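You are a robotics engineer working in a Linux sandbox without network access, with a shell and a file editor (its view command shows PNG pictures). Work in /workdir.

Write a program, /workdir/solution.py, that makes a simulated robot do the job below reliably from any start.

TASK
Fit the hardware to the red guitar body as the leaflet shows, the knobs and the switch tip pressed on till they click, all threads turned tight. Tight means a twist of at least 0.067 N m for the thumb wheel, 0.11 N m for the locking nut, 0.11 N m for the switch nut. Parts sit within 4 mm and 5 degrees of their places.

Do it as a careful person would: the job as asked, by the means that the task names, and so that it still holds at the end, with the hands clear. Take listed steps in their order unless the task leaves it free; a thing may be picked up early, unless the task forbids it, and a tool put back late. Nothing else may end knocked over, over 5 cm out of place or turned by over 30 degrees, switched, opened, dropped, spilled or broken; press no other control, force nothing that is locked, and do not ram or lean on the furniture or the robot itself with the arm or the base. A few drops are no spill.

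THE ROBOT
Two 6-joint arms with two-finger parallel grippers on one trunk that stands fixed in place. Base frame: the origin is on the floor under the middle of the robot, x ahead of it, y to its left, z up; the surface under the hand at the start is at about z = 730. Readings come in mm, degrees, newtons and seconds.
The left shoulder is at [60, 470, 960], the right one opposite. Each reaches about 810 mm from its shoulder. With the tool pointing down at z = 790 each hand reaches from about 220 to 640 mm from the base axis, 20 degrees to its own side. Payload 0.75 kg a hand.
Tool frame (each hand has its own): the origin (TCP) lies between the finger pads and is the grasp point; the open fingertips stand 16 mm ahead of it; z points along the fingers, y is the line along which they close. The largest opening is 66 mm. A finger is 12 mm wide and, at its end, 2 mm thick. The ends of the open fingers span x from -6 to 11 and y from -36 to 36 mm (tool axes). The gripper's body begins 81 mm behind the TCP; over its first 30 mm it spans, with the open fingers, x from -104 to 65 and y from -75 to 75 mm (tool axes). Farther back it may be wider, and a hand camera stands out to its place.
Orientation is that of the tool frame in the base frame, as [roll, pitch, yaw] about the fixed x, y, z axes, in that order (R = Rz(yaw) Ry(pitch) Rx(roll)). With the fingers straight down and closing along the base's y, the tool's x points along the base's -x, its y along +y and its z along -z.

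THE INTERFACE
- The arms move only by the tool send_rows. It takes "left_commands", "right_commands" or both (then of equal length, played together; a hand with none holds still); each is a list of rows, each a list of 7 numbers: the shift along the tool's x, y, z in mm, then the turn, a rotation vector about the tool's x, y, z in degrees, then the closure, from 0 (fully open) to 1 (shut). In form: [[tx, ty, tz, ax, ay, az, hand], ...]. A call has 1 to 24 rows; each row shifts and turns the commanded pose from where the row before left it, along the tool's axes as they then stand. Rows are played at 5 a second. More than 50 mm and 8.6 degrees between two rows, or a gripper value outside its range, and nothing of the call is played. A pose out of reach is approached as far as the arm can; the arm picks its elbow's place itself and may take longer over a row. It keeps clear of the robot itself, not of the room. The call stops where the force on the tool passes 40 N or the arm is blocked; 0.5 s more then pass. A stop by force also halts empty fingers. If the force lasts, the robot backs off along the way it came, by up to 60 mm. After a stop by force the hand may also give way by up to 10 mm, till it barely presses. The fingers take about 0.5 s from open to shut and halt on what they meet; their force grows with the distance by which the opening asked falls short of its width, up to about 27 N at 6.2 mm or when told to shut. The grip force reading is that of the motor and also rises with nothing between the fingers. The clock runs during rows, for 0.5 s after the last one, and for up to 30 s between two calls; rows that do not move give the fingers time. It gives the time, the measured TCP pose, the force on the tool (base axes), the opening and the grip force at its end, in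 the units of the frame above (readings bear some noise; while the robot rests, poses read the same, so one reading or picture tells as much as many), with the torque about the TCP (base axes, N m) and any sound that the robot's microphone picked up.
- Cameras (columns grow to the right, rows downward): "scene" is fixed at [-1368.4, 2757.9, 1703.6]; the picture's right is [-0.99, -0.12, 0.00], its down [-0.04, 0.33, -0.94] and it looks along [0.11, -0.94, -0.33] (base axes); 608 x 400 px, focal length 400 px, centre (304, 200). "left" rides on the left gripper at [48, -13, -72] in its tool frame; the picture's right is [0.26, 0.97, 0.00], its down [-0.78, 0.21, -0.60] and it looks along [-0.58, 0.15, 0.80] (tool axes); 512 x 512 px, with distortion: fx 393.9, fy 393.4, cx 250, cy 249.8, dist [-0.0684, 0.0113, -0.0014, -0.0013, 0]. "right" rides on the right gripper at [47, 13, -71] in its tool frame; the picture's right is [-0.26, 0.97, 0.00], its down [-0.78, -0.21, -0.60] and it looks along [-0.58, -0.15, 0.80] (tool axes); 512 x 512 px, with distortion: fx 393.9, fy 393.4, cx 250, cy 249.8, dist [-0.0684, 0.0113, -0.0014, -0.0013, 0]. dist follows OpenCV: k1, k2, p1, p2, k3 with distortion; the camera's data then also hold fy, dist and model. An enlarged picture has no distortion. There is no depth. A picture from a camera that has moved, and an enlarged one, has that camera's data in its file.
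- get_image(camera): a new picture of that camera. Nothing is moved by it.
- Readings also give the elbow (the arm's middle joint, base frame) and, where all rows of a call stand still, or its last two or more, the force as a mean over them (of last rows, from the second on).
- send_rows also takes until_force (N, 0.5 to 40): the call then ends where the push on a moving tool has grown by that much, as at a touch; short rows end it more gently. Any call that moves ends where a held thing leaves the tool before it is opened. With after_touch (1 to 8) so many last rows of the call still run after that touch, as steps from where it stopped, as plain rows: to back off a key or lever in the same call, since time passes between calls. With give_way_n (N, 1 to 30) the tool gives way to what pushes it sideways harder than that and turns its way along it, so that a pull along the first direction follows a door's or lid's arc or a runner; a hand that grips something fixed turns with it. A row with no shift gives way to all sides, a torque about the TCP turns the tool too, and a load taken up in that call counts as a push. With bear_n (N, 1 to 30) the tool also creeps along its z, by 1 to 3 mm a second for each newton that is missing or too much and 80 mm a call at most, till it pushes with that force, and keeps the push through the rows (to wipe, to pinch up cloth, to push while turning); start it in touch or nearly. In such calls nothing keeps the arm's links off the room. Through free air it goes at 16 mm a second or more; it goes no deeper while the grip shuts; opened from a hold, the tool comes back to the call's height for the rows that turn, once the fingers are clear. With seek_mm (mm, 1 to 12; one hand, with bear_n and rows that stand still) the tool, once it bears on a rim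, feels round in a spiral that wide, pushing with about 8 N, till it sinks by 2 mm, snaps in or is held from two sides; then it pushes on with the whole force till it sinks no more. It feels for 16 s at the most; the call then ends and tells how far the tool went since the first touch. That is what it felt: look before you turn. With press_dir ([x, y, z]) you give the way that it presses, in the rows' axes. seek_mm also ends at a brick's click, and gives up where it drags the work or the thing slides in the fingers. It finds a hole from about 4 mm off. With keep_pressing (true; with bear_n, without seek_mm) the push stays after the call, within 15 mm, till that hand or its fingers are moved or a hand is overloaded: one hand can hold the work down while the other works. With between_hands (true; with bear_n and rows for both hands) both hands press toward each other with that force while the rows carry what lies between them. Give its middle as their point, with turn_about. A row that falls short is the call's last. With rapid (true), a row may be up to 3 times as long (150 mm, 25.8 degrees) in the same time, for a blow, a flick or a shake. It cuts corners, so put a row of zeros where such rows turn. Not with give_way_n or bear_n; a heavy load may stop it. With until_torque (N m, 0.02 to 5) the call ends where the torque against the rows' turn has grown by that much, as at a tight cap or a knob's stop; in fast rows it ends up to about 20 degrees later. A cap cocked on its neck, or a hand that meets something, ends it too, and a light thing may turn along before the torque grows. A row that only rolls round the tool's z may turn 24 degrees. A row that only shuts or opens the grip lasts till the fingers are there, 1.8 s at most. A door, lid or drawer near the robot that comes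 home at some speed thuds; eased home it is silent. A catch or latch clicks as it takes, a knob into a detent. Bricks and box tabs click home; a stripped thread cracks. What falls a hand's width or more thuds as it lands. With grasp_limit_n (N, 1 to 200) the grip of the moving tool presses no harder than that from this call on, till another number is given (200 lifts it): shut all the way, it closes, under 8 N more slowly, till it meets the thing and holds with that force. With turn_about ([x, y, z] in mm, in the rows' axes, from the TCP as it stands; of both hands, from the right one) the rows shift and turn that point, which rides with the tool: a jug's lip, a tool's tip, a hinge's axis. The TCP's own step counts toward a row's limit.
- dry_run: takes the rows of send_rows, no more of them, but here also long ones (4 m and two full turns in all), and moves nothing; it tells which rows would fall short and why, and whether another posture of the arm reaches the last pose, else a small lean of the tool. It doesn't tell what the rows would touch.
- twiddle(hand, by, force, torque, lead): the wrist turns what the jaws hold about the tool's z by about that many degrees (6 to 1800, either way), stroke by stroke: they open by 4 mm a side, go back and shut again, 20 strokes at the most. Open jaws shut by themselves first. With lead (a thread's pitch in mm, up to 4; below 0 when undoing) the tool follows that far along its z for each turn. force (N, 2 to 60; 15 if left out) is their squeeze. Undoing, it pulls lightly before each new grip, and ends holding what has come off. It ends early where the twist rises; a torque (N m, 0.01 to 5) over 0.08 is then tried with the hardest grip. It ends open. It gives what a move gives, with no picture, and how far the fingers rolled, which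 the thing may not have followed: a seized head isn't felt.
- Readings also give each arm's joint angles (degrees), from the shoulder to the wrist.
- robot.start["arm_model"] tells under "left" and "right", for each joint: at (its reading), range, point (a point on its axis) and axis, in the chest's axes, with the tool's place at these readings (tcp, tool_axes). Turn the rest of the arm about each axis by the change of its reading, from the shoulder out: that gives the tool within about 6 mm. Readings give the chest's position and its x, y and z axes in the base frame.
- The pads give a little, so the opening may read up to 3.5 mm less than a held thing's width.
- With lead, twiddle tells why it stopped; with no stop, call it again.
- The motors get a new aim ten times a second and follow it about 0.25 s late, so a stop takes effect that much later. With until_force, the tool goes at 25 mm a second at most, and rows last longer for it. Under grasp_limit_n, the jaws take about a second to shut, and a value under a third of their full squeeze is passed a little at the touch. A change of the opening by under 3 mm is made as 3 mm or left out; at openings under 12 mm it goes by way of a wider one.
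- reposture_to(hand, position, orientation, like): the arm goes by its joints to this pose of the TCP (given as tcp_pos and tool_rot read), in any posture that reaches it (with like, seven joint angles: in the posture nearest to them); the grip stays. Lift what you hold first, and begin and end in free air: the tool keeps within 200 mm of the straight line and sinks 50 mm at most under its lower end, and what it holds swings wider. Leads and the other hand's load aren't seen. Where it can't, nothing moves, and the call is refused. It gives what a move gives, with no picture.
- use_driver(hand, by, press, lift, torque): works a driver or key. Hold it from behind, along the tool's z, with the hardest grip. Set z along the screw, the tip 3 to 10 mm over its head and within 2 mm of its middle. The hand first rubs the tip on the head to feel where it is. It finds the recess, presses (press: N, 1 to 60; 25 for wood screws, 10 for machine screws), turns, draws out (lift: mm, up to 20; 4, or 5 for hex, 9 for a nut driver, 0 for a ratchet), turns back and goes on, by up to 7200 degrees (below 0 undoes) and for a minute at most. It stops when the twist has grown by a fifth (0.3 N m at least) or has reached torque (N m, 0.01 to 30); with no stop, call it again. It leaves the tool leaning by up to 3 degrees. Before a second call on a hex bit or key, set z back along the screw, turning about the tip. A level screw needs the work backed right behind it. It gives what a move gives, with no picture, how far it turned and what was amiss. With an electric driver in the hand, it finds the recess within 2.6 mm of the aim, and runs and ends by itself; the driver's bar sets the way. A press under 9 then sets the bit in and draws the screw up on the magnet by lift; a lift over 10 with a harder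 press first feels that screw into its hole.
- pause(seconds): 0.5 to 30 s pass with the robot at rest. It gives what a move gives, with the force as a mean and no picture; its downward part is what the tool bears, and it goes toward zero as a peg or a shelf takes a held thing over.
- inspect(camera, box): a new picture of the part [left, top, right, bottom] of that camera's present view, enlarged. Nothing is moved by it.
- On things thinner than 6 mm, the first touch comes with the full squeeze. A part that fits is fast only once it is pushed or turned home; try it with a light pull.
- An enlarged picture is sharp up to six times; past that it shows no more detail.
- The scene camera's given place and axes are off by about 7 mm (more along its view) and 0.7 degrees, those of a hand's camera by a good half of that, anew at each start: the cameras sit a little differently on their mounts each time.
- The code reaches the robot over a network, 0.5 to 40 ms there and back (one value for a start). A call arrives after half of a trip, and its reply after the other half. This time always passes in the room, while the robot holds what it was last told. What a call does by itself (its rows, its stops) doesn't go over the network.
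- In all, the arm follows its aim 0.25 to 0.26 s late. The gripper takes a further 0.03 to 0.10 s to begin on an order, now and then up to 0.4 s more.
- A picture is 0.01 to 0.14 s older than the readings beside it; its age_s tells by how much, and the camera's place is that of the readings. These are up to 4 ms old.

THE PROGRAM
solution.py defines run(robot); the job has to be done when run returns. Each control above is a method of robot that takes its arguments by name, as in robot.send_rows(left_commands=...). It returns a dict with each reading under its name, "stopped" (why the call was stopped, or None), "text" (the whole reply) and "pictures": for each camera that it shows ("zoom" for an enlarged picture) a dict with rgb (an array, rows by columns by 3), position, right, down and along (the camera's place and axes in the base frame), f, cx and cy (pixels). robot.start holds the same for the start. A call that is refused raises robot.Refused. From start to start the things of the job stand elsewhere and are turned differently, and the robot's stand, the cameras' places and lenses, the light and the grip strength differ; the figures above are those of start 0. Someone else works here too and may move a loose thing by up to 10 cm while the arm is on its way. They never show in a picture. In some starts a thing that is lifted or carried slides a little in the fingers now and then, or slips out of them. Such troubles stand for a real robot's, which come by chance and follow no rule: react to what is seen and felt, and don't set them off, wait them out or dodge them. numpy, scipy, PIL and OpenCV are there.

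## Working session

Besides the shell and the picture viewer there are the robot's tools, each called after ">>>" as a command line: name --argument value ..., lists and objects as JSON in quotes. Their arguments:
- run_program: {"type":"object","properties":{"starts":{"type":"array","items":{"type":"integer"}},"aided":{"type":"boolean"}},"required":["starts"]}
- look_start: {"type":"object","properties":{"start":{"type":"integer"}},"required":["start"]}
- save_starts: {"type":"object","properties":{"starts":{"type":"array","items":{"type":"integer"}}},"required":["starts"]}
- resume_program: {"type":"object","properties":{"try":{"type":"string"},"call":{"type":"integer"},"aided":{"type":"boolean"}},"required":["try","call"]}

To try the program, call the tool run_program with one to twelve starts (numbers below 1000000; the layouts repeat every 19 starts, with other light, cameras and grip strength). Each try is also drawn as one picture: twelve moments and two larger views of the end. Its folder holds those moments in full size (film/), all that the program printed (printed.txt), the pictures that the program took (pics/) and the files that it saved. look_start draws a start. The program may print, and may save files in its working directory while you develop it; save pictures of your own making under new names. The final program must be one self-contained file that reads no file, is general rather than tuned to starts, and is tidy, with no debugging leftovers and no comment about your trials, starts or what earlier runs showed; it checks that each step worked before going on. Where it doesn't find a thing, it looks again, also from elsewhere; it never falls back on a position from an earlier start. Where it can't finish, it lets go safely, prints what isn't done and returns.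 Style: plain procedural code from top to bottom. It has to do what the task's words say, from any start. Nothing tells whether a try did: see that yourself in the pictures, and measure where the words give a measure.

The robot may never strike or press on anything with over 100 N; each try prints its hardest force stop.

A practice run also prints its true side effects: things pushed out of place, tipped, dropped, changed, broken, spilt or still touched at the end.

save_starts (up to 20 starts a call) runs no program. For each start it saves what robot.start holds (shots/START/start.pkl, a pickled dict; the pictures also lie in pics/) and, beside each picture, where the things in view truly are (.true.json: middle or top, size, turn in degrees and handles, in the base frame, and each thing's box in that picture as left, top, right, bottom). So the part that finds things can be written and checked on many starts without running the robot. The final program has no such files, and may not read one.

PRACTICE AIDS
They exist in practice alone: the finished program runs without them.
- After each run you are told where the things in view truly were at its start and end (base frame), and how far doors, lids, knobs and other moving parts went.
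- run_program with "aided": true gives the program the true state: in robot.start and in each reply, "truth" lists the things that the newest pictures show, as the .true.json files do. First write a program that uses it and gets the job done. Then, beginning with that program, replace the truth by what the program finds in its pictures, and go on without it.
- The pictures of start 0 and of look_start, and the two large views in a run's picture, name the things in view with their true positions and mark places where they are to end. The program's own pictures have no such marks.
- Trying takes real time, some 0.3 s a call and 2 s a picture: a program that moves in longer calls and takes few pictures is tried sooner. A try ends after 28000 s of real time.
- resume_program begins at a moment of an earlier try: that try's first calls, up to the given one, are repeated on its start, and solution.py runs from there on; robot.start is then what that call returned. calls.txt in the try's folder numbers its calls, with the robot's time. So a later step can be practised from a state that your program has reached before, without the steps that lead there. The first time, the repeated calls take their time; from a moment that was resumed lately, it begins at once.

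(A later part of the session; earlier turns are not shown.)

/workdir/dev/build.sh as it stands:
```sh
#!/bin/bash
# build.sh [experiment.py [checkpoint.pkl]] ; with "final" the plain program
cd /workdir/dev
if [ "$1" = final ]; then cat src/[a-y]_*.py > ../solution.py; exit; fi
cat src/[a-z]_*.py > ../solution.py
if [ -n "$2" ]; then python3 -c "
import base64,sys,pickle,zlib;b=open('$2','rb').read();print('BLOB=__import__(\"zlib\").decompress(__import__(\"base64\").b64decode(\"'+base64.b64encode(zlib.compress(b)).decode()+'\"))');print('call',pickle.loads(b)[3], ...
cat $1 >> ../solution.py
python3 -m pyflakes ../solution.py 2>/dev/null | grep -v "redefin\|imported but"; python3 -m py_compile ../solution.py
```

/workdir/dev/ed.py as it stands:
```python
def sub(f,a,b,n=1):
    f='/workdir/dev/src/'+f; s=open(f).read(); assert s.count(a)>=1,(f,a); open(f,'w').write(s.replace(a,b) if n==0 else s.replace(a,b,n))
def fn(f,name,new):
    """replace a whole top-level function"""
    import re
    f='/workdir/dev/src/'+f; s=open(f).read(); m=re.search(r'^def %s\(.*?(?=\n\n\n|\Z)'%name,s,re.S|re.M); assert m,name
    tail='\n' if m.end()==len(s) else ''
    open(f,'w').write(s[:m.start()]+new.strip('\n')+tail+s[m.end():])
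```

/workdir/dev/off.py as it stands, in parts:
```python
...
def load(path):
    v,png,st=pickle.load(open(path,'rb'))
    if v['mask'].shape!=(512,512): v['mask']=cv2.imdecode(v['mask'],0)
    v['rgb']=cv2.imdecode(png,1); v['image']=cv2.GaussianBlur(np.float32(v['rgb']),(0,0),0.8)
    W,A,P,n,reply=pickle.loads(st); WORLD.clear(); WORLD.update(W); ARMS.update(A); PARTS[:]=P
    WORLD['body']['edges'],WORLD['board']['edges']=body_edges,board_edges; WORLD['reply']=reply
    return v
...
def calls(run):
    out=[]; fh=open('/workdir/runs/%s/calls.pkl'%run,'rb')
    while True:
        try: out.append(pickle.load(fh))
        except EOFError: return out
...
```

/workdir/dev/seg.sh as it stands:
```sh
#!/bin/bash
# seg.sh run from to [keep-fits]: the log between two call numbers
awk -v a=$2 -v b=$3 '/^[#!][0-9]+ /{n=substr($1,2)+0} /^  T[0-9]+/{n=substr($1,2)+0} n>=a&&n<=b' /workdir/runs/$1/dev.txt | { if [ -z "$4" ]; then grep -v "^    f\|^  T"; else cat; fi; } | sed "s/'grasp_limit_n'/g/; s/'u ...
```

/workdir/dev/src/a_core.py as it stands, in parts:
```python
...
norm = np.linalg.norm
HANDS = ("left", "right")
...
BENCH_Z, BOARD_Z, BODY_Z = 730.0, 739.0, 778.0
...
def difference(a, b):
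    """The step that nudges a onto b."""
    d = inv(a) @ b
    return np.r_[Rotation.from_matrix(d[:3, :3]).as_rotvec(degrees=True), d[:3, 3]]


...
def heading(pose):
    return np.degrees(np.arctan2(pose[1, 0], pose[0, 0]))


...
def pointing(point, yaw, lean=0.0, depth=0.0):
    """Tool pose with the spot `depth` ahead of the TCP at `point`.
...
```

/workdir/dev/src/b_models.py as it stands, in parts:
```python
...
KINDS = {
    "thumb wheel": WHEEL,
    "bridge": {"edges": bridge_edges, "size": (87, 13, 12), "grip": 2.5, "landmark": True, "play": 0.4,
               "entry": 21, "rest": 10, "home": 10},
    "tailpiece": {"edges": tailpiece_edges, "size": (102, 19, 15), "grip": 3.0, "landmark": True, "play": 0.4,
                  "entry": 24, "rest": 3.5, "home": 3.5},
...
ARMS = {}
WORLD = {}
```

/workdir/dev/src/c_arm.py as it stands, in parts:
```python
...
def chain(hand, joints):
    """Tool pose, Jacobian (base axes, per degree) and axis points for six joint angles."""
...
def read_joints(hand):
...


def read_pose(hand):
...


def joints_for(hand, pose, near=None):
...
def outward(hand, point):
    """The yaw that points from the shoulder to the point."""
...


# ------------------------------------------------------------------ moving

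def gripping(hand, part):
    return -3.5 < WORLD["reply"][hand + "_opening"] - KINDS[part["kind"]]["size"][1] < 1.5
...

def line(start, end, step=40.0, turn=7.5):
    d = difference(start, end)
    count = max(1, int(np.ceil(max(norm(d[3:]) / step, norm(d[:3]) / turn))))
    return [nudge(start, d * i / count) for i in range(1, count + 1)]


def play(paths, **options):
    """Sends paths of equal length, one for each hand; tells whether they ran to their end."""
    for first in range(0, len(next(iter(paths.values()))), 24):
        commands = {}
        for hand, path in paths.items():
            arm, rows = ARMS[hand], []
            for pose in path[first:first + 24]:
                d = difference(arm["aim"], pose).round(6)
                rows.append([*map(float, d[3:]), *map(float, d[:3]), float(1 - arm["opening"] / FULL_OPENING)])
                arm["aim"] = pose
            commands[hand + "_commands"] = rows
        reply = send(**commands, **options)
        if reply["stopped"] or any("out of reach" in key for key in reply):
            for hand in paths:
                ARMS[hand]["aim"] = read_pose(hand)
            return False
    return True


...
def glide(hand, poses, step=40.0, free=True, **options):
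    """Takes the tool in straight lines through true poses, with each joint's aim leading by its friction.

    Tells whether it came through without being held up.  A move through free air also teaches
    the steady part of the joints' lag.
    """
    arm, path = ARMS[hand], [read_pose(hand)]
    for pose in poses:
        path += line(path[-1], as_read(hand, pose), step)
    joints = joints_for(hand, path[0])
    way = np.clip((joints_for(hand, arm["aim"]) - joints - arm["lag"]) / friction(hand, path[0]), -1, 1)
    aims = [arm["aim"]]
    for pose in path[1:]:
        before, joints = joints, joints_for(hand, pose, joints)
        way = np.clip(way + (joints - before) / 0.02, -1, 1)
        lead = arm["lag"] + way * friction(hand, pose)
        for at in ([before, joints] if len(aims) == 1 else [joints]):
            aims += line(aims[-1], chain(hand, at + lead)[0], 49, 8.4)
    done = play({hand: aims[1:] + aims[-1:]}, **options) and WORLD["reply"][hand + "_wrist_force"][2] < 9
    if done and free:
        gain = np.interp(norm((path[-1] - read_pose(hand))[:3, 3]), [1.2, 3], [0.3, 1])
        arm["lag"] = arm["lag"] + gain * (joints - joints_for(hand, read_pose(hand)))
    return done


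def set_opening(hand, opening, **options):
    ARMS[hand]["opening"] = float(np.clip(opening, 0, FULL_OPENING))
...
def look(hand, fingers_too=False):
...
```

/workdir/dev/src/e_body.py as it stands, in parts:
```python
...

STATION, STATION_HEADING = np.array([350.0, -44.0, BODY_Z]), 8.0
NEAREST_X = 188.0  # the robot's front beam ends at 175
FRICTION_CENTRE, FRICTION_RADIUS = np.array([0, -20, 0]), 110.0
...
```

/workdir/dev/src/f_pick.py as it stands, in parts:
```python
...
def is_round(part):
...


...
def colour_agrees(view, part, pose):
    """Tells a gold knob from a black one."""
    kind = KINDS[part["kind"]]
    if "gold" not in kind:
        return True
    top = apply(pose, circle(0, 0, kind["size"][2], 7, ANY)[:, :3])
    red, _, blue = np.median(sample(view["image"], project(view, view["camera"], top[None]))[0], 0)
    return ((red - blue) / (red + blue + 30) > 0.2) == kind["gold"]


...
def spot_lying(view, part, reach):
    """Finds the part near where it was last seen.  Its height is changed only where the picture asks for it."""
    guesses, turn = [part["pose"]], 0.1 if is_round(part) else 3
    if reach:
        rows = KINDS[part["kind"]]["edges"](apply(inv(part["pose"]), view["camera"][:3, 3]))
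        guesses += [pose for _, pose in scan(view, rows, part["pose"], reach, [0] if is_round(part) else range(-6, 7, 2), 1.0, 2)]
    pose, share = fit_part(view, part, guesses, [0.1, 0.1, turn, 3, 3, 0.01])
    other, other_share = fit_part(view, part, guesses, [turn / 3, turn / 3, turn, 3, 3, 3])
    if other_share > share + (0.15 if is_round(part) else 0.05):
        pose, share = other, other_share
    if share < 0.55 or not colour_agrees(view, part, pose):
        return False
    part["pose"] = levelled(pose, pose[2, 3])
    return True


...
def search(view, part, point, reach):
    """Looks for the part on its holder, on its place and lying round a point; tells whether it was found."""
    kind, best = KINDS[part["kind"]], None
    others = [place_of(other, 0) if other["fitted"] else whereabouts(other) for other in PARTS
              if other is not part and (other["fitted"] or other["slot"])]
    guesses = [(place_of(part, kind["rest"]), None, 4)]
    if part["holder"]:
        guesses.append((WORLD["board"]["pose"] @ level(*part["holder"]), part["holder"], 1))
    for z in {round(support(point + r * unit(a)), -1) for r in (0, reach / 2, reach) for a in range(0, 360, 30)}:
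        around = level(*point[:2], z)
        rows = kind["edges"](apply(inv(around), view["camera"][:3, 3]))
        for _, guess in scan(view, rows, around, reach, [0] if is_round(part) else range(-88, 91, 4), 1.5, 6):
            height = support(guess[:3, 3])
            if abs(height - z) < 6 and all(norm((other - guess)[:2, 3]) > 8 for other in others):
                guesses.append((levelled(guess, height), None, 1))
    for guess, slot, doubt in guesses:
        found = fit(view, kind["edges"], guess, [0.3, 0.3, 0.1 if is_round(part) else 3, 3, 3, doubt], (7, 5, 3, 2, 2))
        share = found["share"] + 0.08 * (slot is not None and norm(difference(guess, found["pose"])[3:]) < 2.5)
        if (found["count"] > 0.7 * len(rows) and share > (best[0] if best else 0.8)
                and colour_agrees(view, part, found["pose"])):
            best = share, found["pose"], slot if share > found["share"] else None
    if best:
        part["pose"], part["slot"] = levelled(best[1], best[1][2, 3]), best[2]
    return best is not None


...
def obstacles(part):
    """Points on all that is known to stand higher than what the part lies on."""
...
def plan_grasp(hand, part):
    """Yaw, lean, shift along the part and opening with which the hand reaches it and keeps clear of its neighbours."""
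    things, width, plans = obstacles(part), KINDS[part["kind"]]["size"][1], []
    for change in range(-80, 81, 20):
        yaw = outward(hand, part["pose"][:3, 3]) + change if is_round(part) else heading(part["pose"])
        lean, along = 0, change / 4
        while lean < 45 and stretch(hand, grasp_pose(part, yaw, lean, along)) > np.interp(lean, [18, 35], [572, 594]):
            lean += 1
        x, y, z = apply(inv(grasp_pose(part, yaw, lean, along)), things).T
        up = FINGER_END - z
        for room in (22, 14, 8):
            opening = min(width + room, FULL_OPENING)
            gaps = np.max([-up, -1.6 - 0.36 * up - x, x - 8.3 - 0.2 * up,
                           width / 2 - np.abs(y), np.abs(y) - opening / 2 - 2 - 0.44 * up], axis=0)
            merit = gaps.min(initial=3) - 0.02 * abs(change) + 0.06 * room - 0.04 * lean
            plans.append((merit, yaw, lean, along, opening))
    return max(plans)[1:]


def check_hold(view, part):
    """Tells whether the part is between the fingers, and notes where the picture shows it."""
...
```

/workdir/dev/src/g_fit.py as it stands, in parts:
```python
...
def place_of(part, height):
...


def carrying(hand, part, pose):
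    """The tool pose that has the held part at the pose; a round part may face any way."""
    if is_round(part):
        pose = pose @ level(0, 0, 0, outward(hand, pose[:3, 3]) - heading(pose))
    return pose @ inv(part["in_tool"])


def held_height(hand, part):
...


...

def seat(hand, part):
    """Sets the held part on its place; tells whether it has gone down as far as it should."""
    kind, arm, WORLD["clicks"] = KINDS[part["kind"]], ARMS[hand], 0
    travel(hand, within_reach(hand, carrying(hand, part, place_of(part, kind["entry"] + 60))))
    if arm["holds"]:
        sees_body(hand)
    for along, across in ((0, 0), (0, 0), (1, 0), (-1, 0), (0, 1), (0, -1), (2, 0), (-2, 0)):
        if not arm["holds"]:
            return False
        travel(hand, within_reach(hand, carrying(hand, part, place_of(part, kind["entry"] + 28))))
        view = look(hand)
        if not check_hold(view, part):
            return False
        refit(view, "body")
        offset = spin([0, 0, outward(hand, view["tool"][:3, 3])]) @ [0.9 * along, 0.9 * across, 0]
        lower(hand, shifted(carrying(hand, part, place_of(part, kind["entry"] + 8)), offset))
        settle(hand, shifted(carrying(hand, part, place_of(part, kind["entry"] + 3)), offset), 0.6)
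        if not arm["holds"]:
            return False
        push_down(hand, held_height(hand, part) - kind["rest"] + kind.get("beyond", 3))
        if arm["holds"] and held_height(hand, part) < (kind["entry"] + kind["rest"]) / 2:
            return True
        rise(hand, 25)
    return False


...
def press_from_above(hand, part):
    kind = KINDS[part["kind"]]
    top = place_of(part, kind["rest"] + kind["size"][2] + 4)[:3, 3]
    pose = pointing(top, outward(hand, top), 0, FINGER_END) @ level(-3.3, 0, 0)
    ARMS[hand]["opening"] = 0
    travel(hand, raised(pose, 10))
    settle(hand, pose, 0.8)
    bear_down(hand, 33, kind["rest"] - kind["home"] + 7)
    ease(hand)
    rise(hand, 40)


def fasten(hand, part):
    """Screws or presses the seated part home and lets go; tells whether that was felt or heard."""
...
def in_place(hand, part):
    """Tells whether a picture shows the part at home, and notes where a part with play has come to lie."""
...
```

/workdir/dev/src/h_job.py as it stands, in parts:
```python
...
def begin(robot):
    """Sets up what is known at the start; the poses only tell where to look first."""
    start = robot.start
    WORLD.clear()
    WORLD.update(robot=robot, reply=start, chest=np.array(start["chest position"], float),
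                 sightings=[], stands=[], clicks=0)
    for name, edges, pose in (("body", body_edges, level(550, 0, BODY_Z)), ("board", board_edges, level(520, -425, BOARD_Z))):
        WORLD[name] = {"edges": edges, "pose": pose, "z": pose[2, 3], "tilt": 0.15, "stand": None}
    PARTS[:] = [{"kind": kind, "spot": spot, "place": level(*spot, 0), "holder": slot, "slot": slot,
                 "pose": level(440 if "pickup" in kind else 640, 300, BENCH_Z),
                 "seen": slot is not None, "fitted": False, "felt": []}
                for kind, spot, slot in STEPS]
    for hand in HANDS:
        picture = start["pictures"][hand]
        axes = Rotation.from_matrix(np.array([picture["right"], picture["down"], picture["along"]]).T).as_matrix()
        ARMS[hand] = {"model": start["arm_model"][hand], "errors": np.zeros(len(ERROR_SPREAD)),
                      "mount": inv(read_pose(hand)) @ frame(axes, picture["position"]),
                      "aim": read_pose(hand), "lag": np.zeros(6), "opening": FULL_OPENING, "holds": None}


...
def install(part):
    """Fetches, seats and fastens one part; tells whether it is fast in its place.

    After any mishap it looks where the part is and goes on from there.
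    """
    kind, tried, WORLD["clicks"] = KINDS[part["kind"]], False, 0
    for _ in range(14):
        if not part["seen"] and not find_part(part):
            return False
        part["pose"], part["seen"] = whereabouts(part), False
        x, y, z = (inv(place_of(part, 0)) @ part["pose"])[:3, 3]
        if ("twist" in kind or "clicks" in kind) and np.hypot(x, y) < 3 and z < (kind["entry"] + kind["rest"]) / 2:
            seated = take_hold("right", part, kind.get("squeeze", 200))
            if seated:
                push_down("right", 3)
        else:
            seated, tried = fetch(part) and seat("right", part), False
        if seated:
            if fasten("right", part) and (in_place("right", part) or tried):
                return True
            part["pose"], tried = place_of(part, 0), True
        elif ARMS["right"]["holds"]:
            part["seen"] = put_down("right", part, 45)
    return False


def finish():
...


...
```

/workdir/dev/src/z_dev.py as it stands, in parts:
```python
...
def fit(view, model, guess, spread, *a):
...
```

```bash
cd /workdir/dev; cat > t13.py <<'E'
from off import *
import sys
run=sys.argv[1]
stops=[c[0] for c in calls(run) if c[3]['stopped']]
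last=0
for f in sorted(glob.glob('../runs/%s/v*.pkl'%run)):
    n=int(f[-8:-4])
    if n<int(sys.argv[2]) or n>int(sys.argv[3]): continue
    v,png,st=pickle.load(open(f,'rb'))
    if v['hand']!='right': continue
    W,A,P,_,reply=pickle.loads(st); WORLD.update(W); ARMS.update(A); WORLD['reply']=reply
    j=read_joints('right'); d=(chain('right',j+A['right']['lag'])[0]-chain('right',j)[0])[:3,3]
    print(n,sum(last<s<n for s in stops) or '',np.round(v['read'][:3,3]).astype(int),A['right']['lag'],d.round(1)); last=n
E
python3 t13.py 048_start7 700 1030
```

```text
706 8 [318  76 870] [-0.12 -0.36  0.27 -0.06 -0.49  0.68] [1.8 0.4 2.6]
708  [327  74 822] [-0.08 -0.33  0.12 -0.1  -0.37  0.77] [1.7 0.8 3. ]
712  [326  74 816] [-0.01 -0.2  -0.22 -0.19  0.15  0.81] [1.  0.6 3.2]
716  [324  71 844] [ 0.01 -0.7  -0.58 -0.04  0.22  0.51] [ 1.4  2.8 10.6]
718  [ 382 -171  882] [ 0.15 -0.52  0.62 -0.73 -0.43  1.38] [-0.6 -1.6  1.1]
720  [ 379 -176  842] [ 0.16 -0.52  0.57 -0.78 -0.38  1.44] [-0.5 -1.3  1.6]
738  [ 361 -187  865] [ 0.25 -0.3   0.34 -0.87 -0.16  1.5 ] [-0.4 -1.4  0.5]
740  [ 553 -354  810] [-0.17 -1.44  1.79 -1.28 -0.99  1.46] [-2.3 -6.2  4.2]
742  [ 550 -358  768] [-0.29 -1.47  1.77 -1.51 -1.19  1.48] [-0.9 -7.3  5. ]
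748  [ 552 -359  762] [-0.44 -1.35  1.58 -1.26 -1.09  1.14] [-0.3 -7.7  4.8]
752  [ 552 -359  797] [-0.42 -1.44  1.58 -1.29 -0.96  1.17] [-0.8 -7.9  5.3]
754  [ 299 -174  869] [ 0.33  0.13  0.13 -0.37  0.09  1.55] [-1.8 -0.3 -1.5]
756  [ 296 -166  833] [ 0.31  0.17  0.14 -0.36 -0.    1.42] [-1.7 -0.4 -1.7]
770  [ 277 -184  866] [ 0.26  0.05  0.29 -0.32 -0.18  1.17] [-1.4 -0.7 -1.6]
772  [ 643 -356  808] [-0.42 -2.    2.82 -1.17 -1.41  0.5 ] [-1.8 -8.7  5.6]
775  [ 643 -365  774] [-0.46 -2.04  2.66 -1.4  -1.75  0.84] [ 0.2 -9.3  7.4]
782  [ 644 -365  766] [-0.42 -2.03  2.42 -1.41 -1.79  0.78] [ 1.6 -8.6  8.7]
786  [ 648 -364  802] [-0.42 -2.44  3.01 -1.4  -1.97  0.69] [ 0.2 -9.   9.5]
788  [364 -92 878] [ 0.08 -0.28  0.58 -0.33 -0.31  1.02] [-0.9 -1.6 -0.4]
790  [361 -84 839] [ 0.04 -0.24  0.59 -0.37 -0.35  1.05] [-0.5 -1.9 -0.7]
802  [358 -84 842] [-0.14 -0.33  0.93 -0.22 -0.76  0.81] [ 0.  -2.9 -1.4]
813  [359 -85 843] [-0.07 -0.2   1.12 -0.28 -1.03  0.9 ] [-0.7 -3.  -3.4]
822  [369 -83 844] [ 0.03 -0.12  0.99 -0.19 -0.93  0.77] [-1.2 -2.  -3.7]
837  [342 -98 868] [-0.05 -0.03  0.64 -0.22 -0.8   0.65] [ 0.4 -1.4 -2.8]
839  [ 661 -456  807] [-0.52 -2.15  3.15 -1.34 -2.02  0.4 ] [ -2.4 -10.    5.6]
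841  [ 658 -464  772] [-0.6  -2.06  3.01 -1.34 -1.99  0.46] [ -2.4 -10.5   5.8]
845  [ 660 -466  765] [-0.63 -1.8   2.49 -1.49 -1.86  0.42] [ -0.8 -11.3   6. ]
849  [ 662 -468  795] [-0.5  -2.83  3.49 -1.44 -2.17  0.61] [-2.  -9.9 11.1]
851  [ 381 -183  879] [ 0.05  0.09  0.81 -0.9  -0.74  1.39] [-0.6 -3.1 -4.2]
853  [ 381 -174  839] [-0.11  0.09  0.9  -0.85 -0.92  1.28] [-0.2 -4.  -4.3]
869  [ 362 -185  868] [ 0.02  0.05  0.86 -0.79 -0.91  0.95] [-0.3 -3.2 -4.3]
871  [ 561 -422  809] [-0.65 -1.09  1.73 -1.21 -1.44  0.7 ] [-1.8 -9.7  1.4]
873  [ 562 -429  772] [-0.64 -1.08  1.66 -1.29 -1.33  0.71] [-1.9 -9.6  2. ]
876  [ 562 -430  766] [-0.68 -0.97  1.5  -1.31 -1.33  0.71] [-1.2 -9.9  1.8]
880  [ 561 -428  799] [-0.64 -1.23  1.74 -1.47 -1.5   0.81] [ -1.4 -10.2   2.6]
882  [ 298 -177  873] [ 0.18  0.55  0.33 -0.63 -0.59  1.46] [-0.2 -1.1 -5. ]
884  [ 295 -168  836] [ 0.14  0.5   0.45 -0.58 -0.7   1.34] [-0.7 -1.8 -5.1]
975 3 [ 278 -184  869] [ 0.11  0.04 -0.26 -0.07  0.06  1.51] [0.5 1.4 0.8]
977  [ 434 -361  808] [-0.11 -1.16  1.41 -0.75 -1.    1.8 ] [-2.7 -3.5  2.4]
979  [ 429 -366  767] [-0.1  -1.09  1.29 -0.81 -0.89  1.91] [-2.3 -3.2  2.9]
983  [ 431 -366  760] [-0.28 -1.07  1.14 -0.88 -0.67  1.87] [-1.6 -4.4  3.4]
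987  [ 432 -364  793] [-0.27 -1.28  1.21 -1.01 -0.49  1.92] [-2.3 -5.   4.1]
989  [257 -56 877] [-0.08 -0.1  -0.56  0.17  0.19  1.24] [1.3 2.4 3.5]
991  [254 -48 844] [-0.1  -0.13 -0.55  0.11  0.1   1.26] [1.9 2.7 3.6]
1013  [239 -68 876] [-0.19  0.01 -0.5   0.21  0.03  1.17] [2.  2.3 2.3]
1015  [ 457 -470  807] [-0.69 -1.57  1.68 -0.99 -0.96  1.37] [-4.6 -7.2  4.2]
1017  [ 449 -478  768] [-0.69 -1.51  1.7  -0.99 -0.95  1.37] [-4.7 -6.7  4.3]
1019  [ 449 -478  761] [-0.66 -1.4   1.73 -1.01 -1.08  1.48] [-4.8 -6.6  3.6]
1023  [ 449 -476  795] [-0.64 -1.45  1.77 -1.07 -1.14  1.57] [-5.  -6.8  3.2]
1025  [217 -27 877] [-0.07 -0.05 -0.49  0.28 -0.28  1.2 ] [1.  3.7 2.9]
1027  [210 -16 845] [-0.24  0.11 -0.82  0.4   0.19  0.91] [2.1 3.5 3. ]
```

```bash
cd /workdir/runs; grep -H "left the tool" */dev.txt | cut -c1-150 | sed 's/dev.txt//' ; grep -h "thud" */dev.txt | cut -c1-100 | wc -l; cd ../dev; W=140 ./seg.sh 048_start5 278 292 1 | grep -v "^ f"; ls ../runs | wc -l
```

```text
014_start3/:#50 79s   l [475.0, 16.4, 800.1] F[-1.5, 1.4, 0.1] Mz0.0 o0.0/23.8 stopped in row 3 (left hand): the held thing left the tool; the 
016_start3/:#45 74s   r [403.1, 65.8, 797.8] F[5.4, 7.2, 2.7] Mz0.01 o0.0/24.4 stopped in row 3 (right hand): the held thing left the tool; the
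016_start3/:#67 109s   r [380.4, -9.1, 799.2] F[-7.3, -8.1, 0.8] Mz-0.03 o0.0/24.4 stopped in row 3 (right hand): the held thing left the tool;
018_start3/:#45 74s   l [434.9, 45.6, 798.5] F[-0.4, 0.1, 2.2] Mz-0.01 o0.0/24.2 stopped in row 4 (left hand): the held thing left the tool; th
018_start3/:#59 98s   r [363.1, 22.9, 797.8] F[-0.3, -1.2, 0.8] Mz0.01 o0.0/24.5 stopped in row 4 (right hand): the held thing left the tool; t
018_start3/:#79 128s   r [374.2, 1.1, 796.1] F[-2.0, -2.9, 0.4] Mz0.02 o0.0/24.3 stopped in row 4 (right hand): the held thing left the tool; t
020_start4/:#44 68s   l [433.2, 45.2, 796.0] F[0.4, -0.9, 0.1] Mz-0.02 o0.0/26.0 stopped in row 4 (left hand): the held thing left the tool; th
020_start4/:#58 92s   r [357.9, 21.8, 798.0] F[-0.4, -0.2, -0.3] Mz0.0 o0.0/25.5 stopped in row 4 (right hand): the held thing left the tool; t
020_start5/:#44 69s   l [434.0, 43.6, 798.4] F[-4.1, 4.5, 0.3] Mz0.03 o0.0/26.2 stopped in row 4 (left hand): the held thing left the tool; the
020_start5/:#59 95s   r [347.7, 26.4, 795.3] F[-0.3, -0.2, -0.5] Mz-0.01 o0.0/26.1 stopped in row 4 (right hand): the held thing left the tool;
020_start6/:#42 66s   l [487.9, 42.7, 795.7] F[0.9, -0.5, -0.3] Mz0.05 o0.0/20.5 stopped in row 9 (left hand): the held thing left the tool; th
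020_start6/:#54 88s   r [422.0, 47.5, 796.6] F[1.8, 3.1, -0.5] Mz-0.06 o0.0/20.4 stopped in row 4 (right hand): the held thing left the tool; t
030_start6/:#160 234s  {'until_torque': 0.1} r [391.7, -30.7, 800.9] F[2.3, 3.0, 0.6] Mz-0.02 o0.0/21.3 stopped in row 3 (right hand): the held
030_start6/:#180 253s  {'until_torque': 0.1} r [391.4, -31.5, 799.6] F[2.7, 3.8, -0.5] Mz-0.02 o0.0/18.4 stopped in row 3 (right hand): the hel
030_start6/:#189 262s   r [389.9, -27.7, 801.1] F[3.1, 4.3, 0.7] Mz-0.02 o0.0/18.3 stopped in row 1 (right hand): the held thing left the tool;
044_start9/:!305 490s   r [335.8, 17.9, 827.4] F[-1.1, -2.5, -0.5] Mz0.04 o0.0/19.1 stopped in row 7 (right hand): the held thing left the tool
048_start5/:!283 485s   l [344.0, 69.5, 830.2] F[-2.0, 2.8, -0.1] Mz0.02 o0.0/25.5 stopped in row 8 (left hand): the held thing left the tool; 
0
 T278 [343.0 73.0 784.0] y-139.0 t1 |
#279 481s l [344.1 68.6 796.6] F[-0.3 0.0 3.7] o34.9/0.1 
 T280 [343.0 73.0 784.0] y-139.0 t1 |
#281 481s l [343.9 68.6 796.9] F[-0.3 1.5 0.4] o34.9/0.0 
#282 482s {g: 200} l [344.5 68.6 796.9] F[0.2 -1.3 -0.1] o12.0/33.4 
!283 485s l [344.0 69.5 830.2] F[-2.0 2.8 -0.1] o0.0/25.5 row 8 (left hand): the held thing left the tool; the commanded pose is now the mea
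 T284 [343.0 74.0 784.0] y-141.0 t1 |
 in tool [ 2.63 0. 18.21] [ 0.21 0.06 -57.3 ]
= pick left bridge -> False calls 274-284 t=485 cpu 0.3
#285 489s l [290.3 328.4 932.1] F[1.2 -0.4 3.6] o0.0/26.1 
#286 493s r [271.8 -45.8 949.3] F[-0.4 1.4 3.9] o65.7/0.1 
 T287 [343.0 74.0 784.0] y-141.0 t1 |
= find_part bridge -> True calls 284-287 t=493 cpu 0.9
#288 498s r [299.3 -350.5 933.5] F[0.1 0.0 3.0] o65.7/0.1 
#289 502s l [344.4 69.3 844.8] F[1.0 -0.3 3.1] o35.1/0.1 
 T290 [343.0 74.0 784.0] y-141.0 t1 |
#291 504s l [343.7 69.9 804.0] F[-0.1 -0.4 3.7] o35.1/0.2 
 T292 [343.0 74.0 784.0] y-141.0 t1 |
78
```

```bash
cd /workdir/dev; cat > t14.py <<'E'
import glob,re,sys,collections
import numpy as np
R=collections.defaultdict(list)
for d in sorted(glob.glob('../runs/%s*'%sys.argv[1])):
    L=[]
    for l in open(d+'/dev.txt'):
        m=re.match(r'\s+(over|down) \[(.*?)\]',l)
        if m: L.append(np.array(m.group(2).split(),float))
        m=re.match(r'= (\w+) \w+ (.*?) -> (\w+)',l)
        if m:
            if m.group(1)=='seat' and L:
                R[m.group(2)].append((d[-2:].strip('t'),L[::2],L[1::2],m.group(3)))
            L=[]
for k,v in R.items():
    print(k,'tries',[len(x[1]) for x in v])
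    print('   ok z',' '.join('%.1f'%x[2][-1][2] for x in v if x[3]=='True'),'| missed z',' '.join('%.1f'%p[2] for x in v if x[3]=='True' for p in x[2][:-1]))
    ok=np.array([x[2][-1][:2] for x in v if x[3]=='True']); ov=np.array([x[1][0][:2] for x in v]); print('   first over',ov.mean(0).round(2),ov.std(0).round(2),'end',ok.mean(0).round(2),ok.std(0).round(2))
E
python3 t14.py 048
```

```text
thumb wheel tries [1, 1, 1, 1, 1, 1, 1, 1, 1, 1, 1, 1, 1, 1, 1, 1]
   ok z 6.8 7.7 7.2 6.7 7.2 7.2 7.2 8.1 7.1 7.7 7.3 6.6 7.2 7.8 7.3 7.0 | missed z 
   first over [ 0.04 -0.13] [0.36 0.32] end [0.12 0.15] [0.29 0.2 ]
bridge tries [1, 1, 1, 1, 1, 1, 1, 1]
   ok z 9.9 9.0 9.9 9.1 9.0 9.4 9.2 11.3 | missed z 
   first over [ 0.07 -0.04] [0.27 0.39] end [0.69 0.55] [0.36 0.49]
tailpiece tries [1, 1, 1, 1, 1, 1, 2, 1]
   ok z 4.0 3.7 3.8 3.4 3.6 3.4 3.6 6.9 | missed z 23.6
   first over [-0.16 -0.03] [0.29 0.36] end [0.68 0.26] [0.46 0.35]
locking nut tries [1, 1, 1, 1, 1, 1, 1, 1, 1, 1, 1, 1, 1, 1, 1, 1]
   ok z 20.5 20.4 20.6 21.1 19.3 20.5 20.0 20.5 21.3 19.5 20.2 21.4 21.0 19.7 21.1 20.8 | missed z 
   first over [-0.07 -0.06] [0.37 0.49] end [0.18 0.11] [0.31 0.29]
open-coil pickup tries [1, 1, 1, 1, 1, 1, 1, 1, 1]
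   ok z -14.1 -7.7 -14.7 -13.9 -14.1 -14.0 -13.9 -13.8 -14.2 | missed z 
   first over [-0.34 -0.19] [0.43 0.4 ] end [0.93 0.52] [0.64 0.41]
covered pickup tries [1, 1, 1, 1, 1, 1, 1, 1]
   ok z -14.0 -14.5 -14.4 -12.5 -13.7 -13.9 -14.6 -13.4 | missed z 
   first over [0.1  0.24] [0.29 0.35] end [0.78 0.39] [0.4  0.53]
switch washer tries [1, 1, 1, 1, 1, 1, 1, 1]
   ok z 2.6 2.4 2.9 5.0 3.4 2.5 3.6 3.4 | missed z 
   first over [0.05 0.17] [0.31 0.41] end [-0.1  -0.03] [0.36 0.53]
pickup ring tries [3, 1, 1, 1, 1, 1, 1, 1, 1, 4, 1, 1, 1, 1, 1]
   ok z 0.4 -0.3 5.3 -0.1 -0.4 -0.1 -0.9 0.2 -0.0 -0.1 0.6 -0.1 -0.2 0.5 0.6 | missed z 10.8 10.8 11.1 6.2 10.7
   first over [-0.01  0.21] [0.31 0.49] end [ 0.01 -0.25] [0.87 0.8 ]
switch nut tries [1, 1, 1, 1, 1, 1, 1]
   ok z 7.6 7.5 7.6 7.3 9.0 7.3 8.3 | missed z 
   first over [-0.08  0.04] [0.38 0.2 ] end [0.21 0.11] [0.16 0.37]
volume knob tries [1, 8, 8, 8, 1, 8, 1, 4, 1, 1, 1, 8, 1, 1, 1, 1, 1, 2]
   ok z 4.7 4.7 4.0 3.6 4.7 3.9 -0.1 4.3 4.0 3.9 8.5 4.1 4.0 | missed z 14.8 14.8 14.9 14.8
   first over [ 2.22 -2.13] [9.03 8.44] end [ 3.3  -2.61] [10.43  9.91]
tone knob tries [1, 1, 1, 1, 1, 1]
   ok z 3.7 2.7 3.7 8.7 3.8 3.0 | missed z 
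   first over [-0.14  0.02] [0.18 0.38] end [0.46 0.39] [0.26 0.21]
switch tip tries [1]
   ok z 20.5 | missed z 
   first over [-0.22  0.57] [0. 0.] end [0.56 0.24] [0. 0.]
```

```bash
cd /workdir/dev; cat > e1.py <<'E'
from ed import *
sub('c_arm.py','''            for hand in paths:
                ARMS[hand]["aim"] = read_pose(hand)
            return False''','''            for hand in paths:
                forget_aim(hand)
            return False''')
sub('c_arm.py','''def line(start, end''','''def forget_aim(hand):
    """After a stop the robot's command is the pose that it has come to."""
    ARMS[hand].update(aim=read_pose(hand), lag=np.zeros(6))


def line(start, end''')
sub('c_arm.py','''        arm["lag"] = arm["lag"] + gain * (joints - joints_for(hand, read_pose(hand)))
    return done''','''        arm["lag"] = arm["lag"] + gain * (joints - joints_for(hand, read_pose(hand)))
        if norm((arm["aim"] - read_pose(hand))[:3, 3]) > 32:
            forget_aim(hand)
            return False
    return done''')
sub('c_arm.py','''

# ------------------------------------------------------------------ moving''','''

def facing(hand, point):
    """The yaw for an upright tool: outward, but near the robot straight ahead, where the gripper is slimmest."""
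    return outward(hand, point) * np.interp(point[0], [245, 280], [0, 1])


# ------------------------------------------------------------------ moving''')
sub('h_job.py','''        for hand in HANDS:
            ARMS[hand]["aim"] = read_pose(hand)
    finish()''','''        for hand in HANDS:
            forget_aim(hand)
    finish()''')
sub('g_fit.py','''outward(hand, pose[:3, 3]) - heading(pose))''','''facing(hand, pose[:3, 3]) - heading(pose))''')
sub('g_fit.py','''pose = pointing(top, outward(hand, top), 0''','''pose = pointing(top, facing(hand, top), 0''')
sub('g_fit.py','''        if arm["holds"] and held_height(hand, part) < (kind["entry"] + kind["rest"]) / 2:
            return True
''','''        if arm["holds"] and gone_down(hand, part):
            return True
''')
sub('g_fit.py','''def seat(hand, part):''','''def gone_down(hand, part):
    """Tells whether the held part is on its seat; a long one may have caught at one end and tipped."""
    kind = KINDS[part["kind"]]
    if is_round(part):
        return held_height(hand, part) < (kind["entry"] + kind["rest"]) / 2
    view = look(hand)
    check_hold(view, part)
    miss = difference(place_of(part, kind["rest"]), view["tool"] @ part["in_tool"])
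    return miss[5] < 3 and abs(miss[1]) < 3.5


def seat(hand, part):''')
sub('f_pick.py','''    return ((red - blue) / (red + blue + 30) > 0.2) == kind["gold"]''','''    return (red - blue > 45 or red > 190) == kind["gold"]''')
sub('f_pick.py','''    if share < 0.55 or not colour_agrees(view, part, pose):
        return False''','''    if share < 0.55:
        return False''')
sub('f_pick.py','''        yaw = outward(hand, part["pose"][:3, 3]) + change if''','''        yaw = facing(hand, part["pose"][:3, 3]) + change if''')
sub('f_pick.py','''    things, width, plans = obstacles(part), KINDS[part["kind"]]["size"][1], []
''','''    things, width, plans = obstacles(part), KINDS[part["kind"]]["size"][1], []
    cramped = is_round(part) and part["pose"][0, 3] < 245
''')
sub('f_pick.py','''- 0.02 * abs(change) +''','''- (0.2 if cramped else 0.02) * abs(change) +''')
sub('f_pick.py','''        found = fit(view, kind["edges"], guess, [0.3, 0.3, 0.1 if is_round(part) else 3, 3, 3, doubt], (7, 5, 3, 2, 2))
''','''        spread = [0.3, 0.3, 0.1, 3, 3, doubt] if is_round(part) else [0.3 * doubt, doubt, 3, 3, 3, doubt]
        found = fit(view, kind["edges"], guess, spread, (7, 5, 3, 2, 2))
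''')
sub('h_job.py','''if fasten("right", part) and (in_place("right", part) or tried):''','''if fasten("right", part) and ("clicks" in kind or in_place("right", part) or tried):''')
sub('e_body.py','np.array([350.0, -44.0, BODY_Z]), 8.0','np.array([360.0, -52.0, BODY_Z]), 10.0')
sub('e_body.py','NEAREST_X = 188.0','NEAREST_X = 195.0')
E
python3 e1.py; cat x21.py; grep -n "tried" src/h_job.py
```

```text
def run(robot):
    begin(robot)
    prepare(); find_again("right", "board")
39:    kind, tried, WORLD["clicks"] = KINDS[part["kind"]], False, 0
50:            seated, tried = fetch(part) and seat("right", part), False
52:            if fasten("right", part) and ("clicks" in kind or in_place("right", part) or tried):
54:            part["pose"], tried = place_of(part, 0), True
```

```bash
cd /workdir/dev; ./build.sh x0.py
```

```text
(no output)
```

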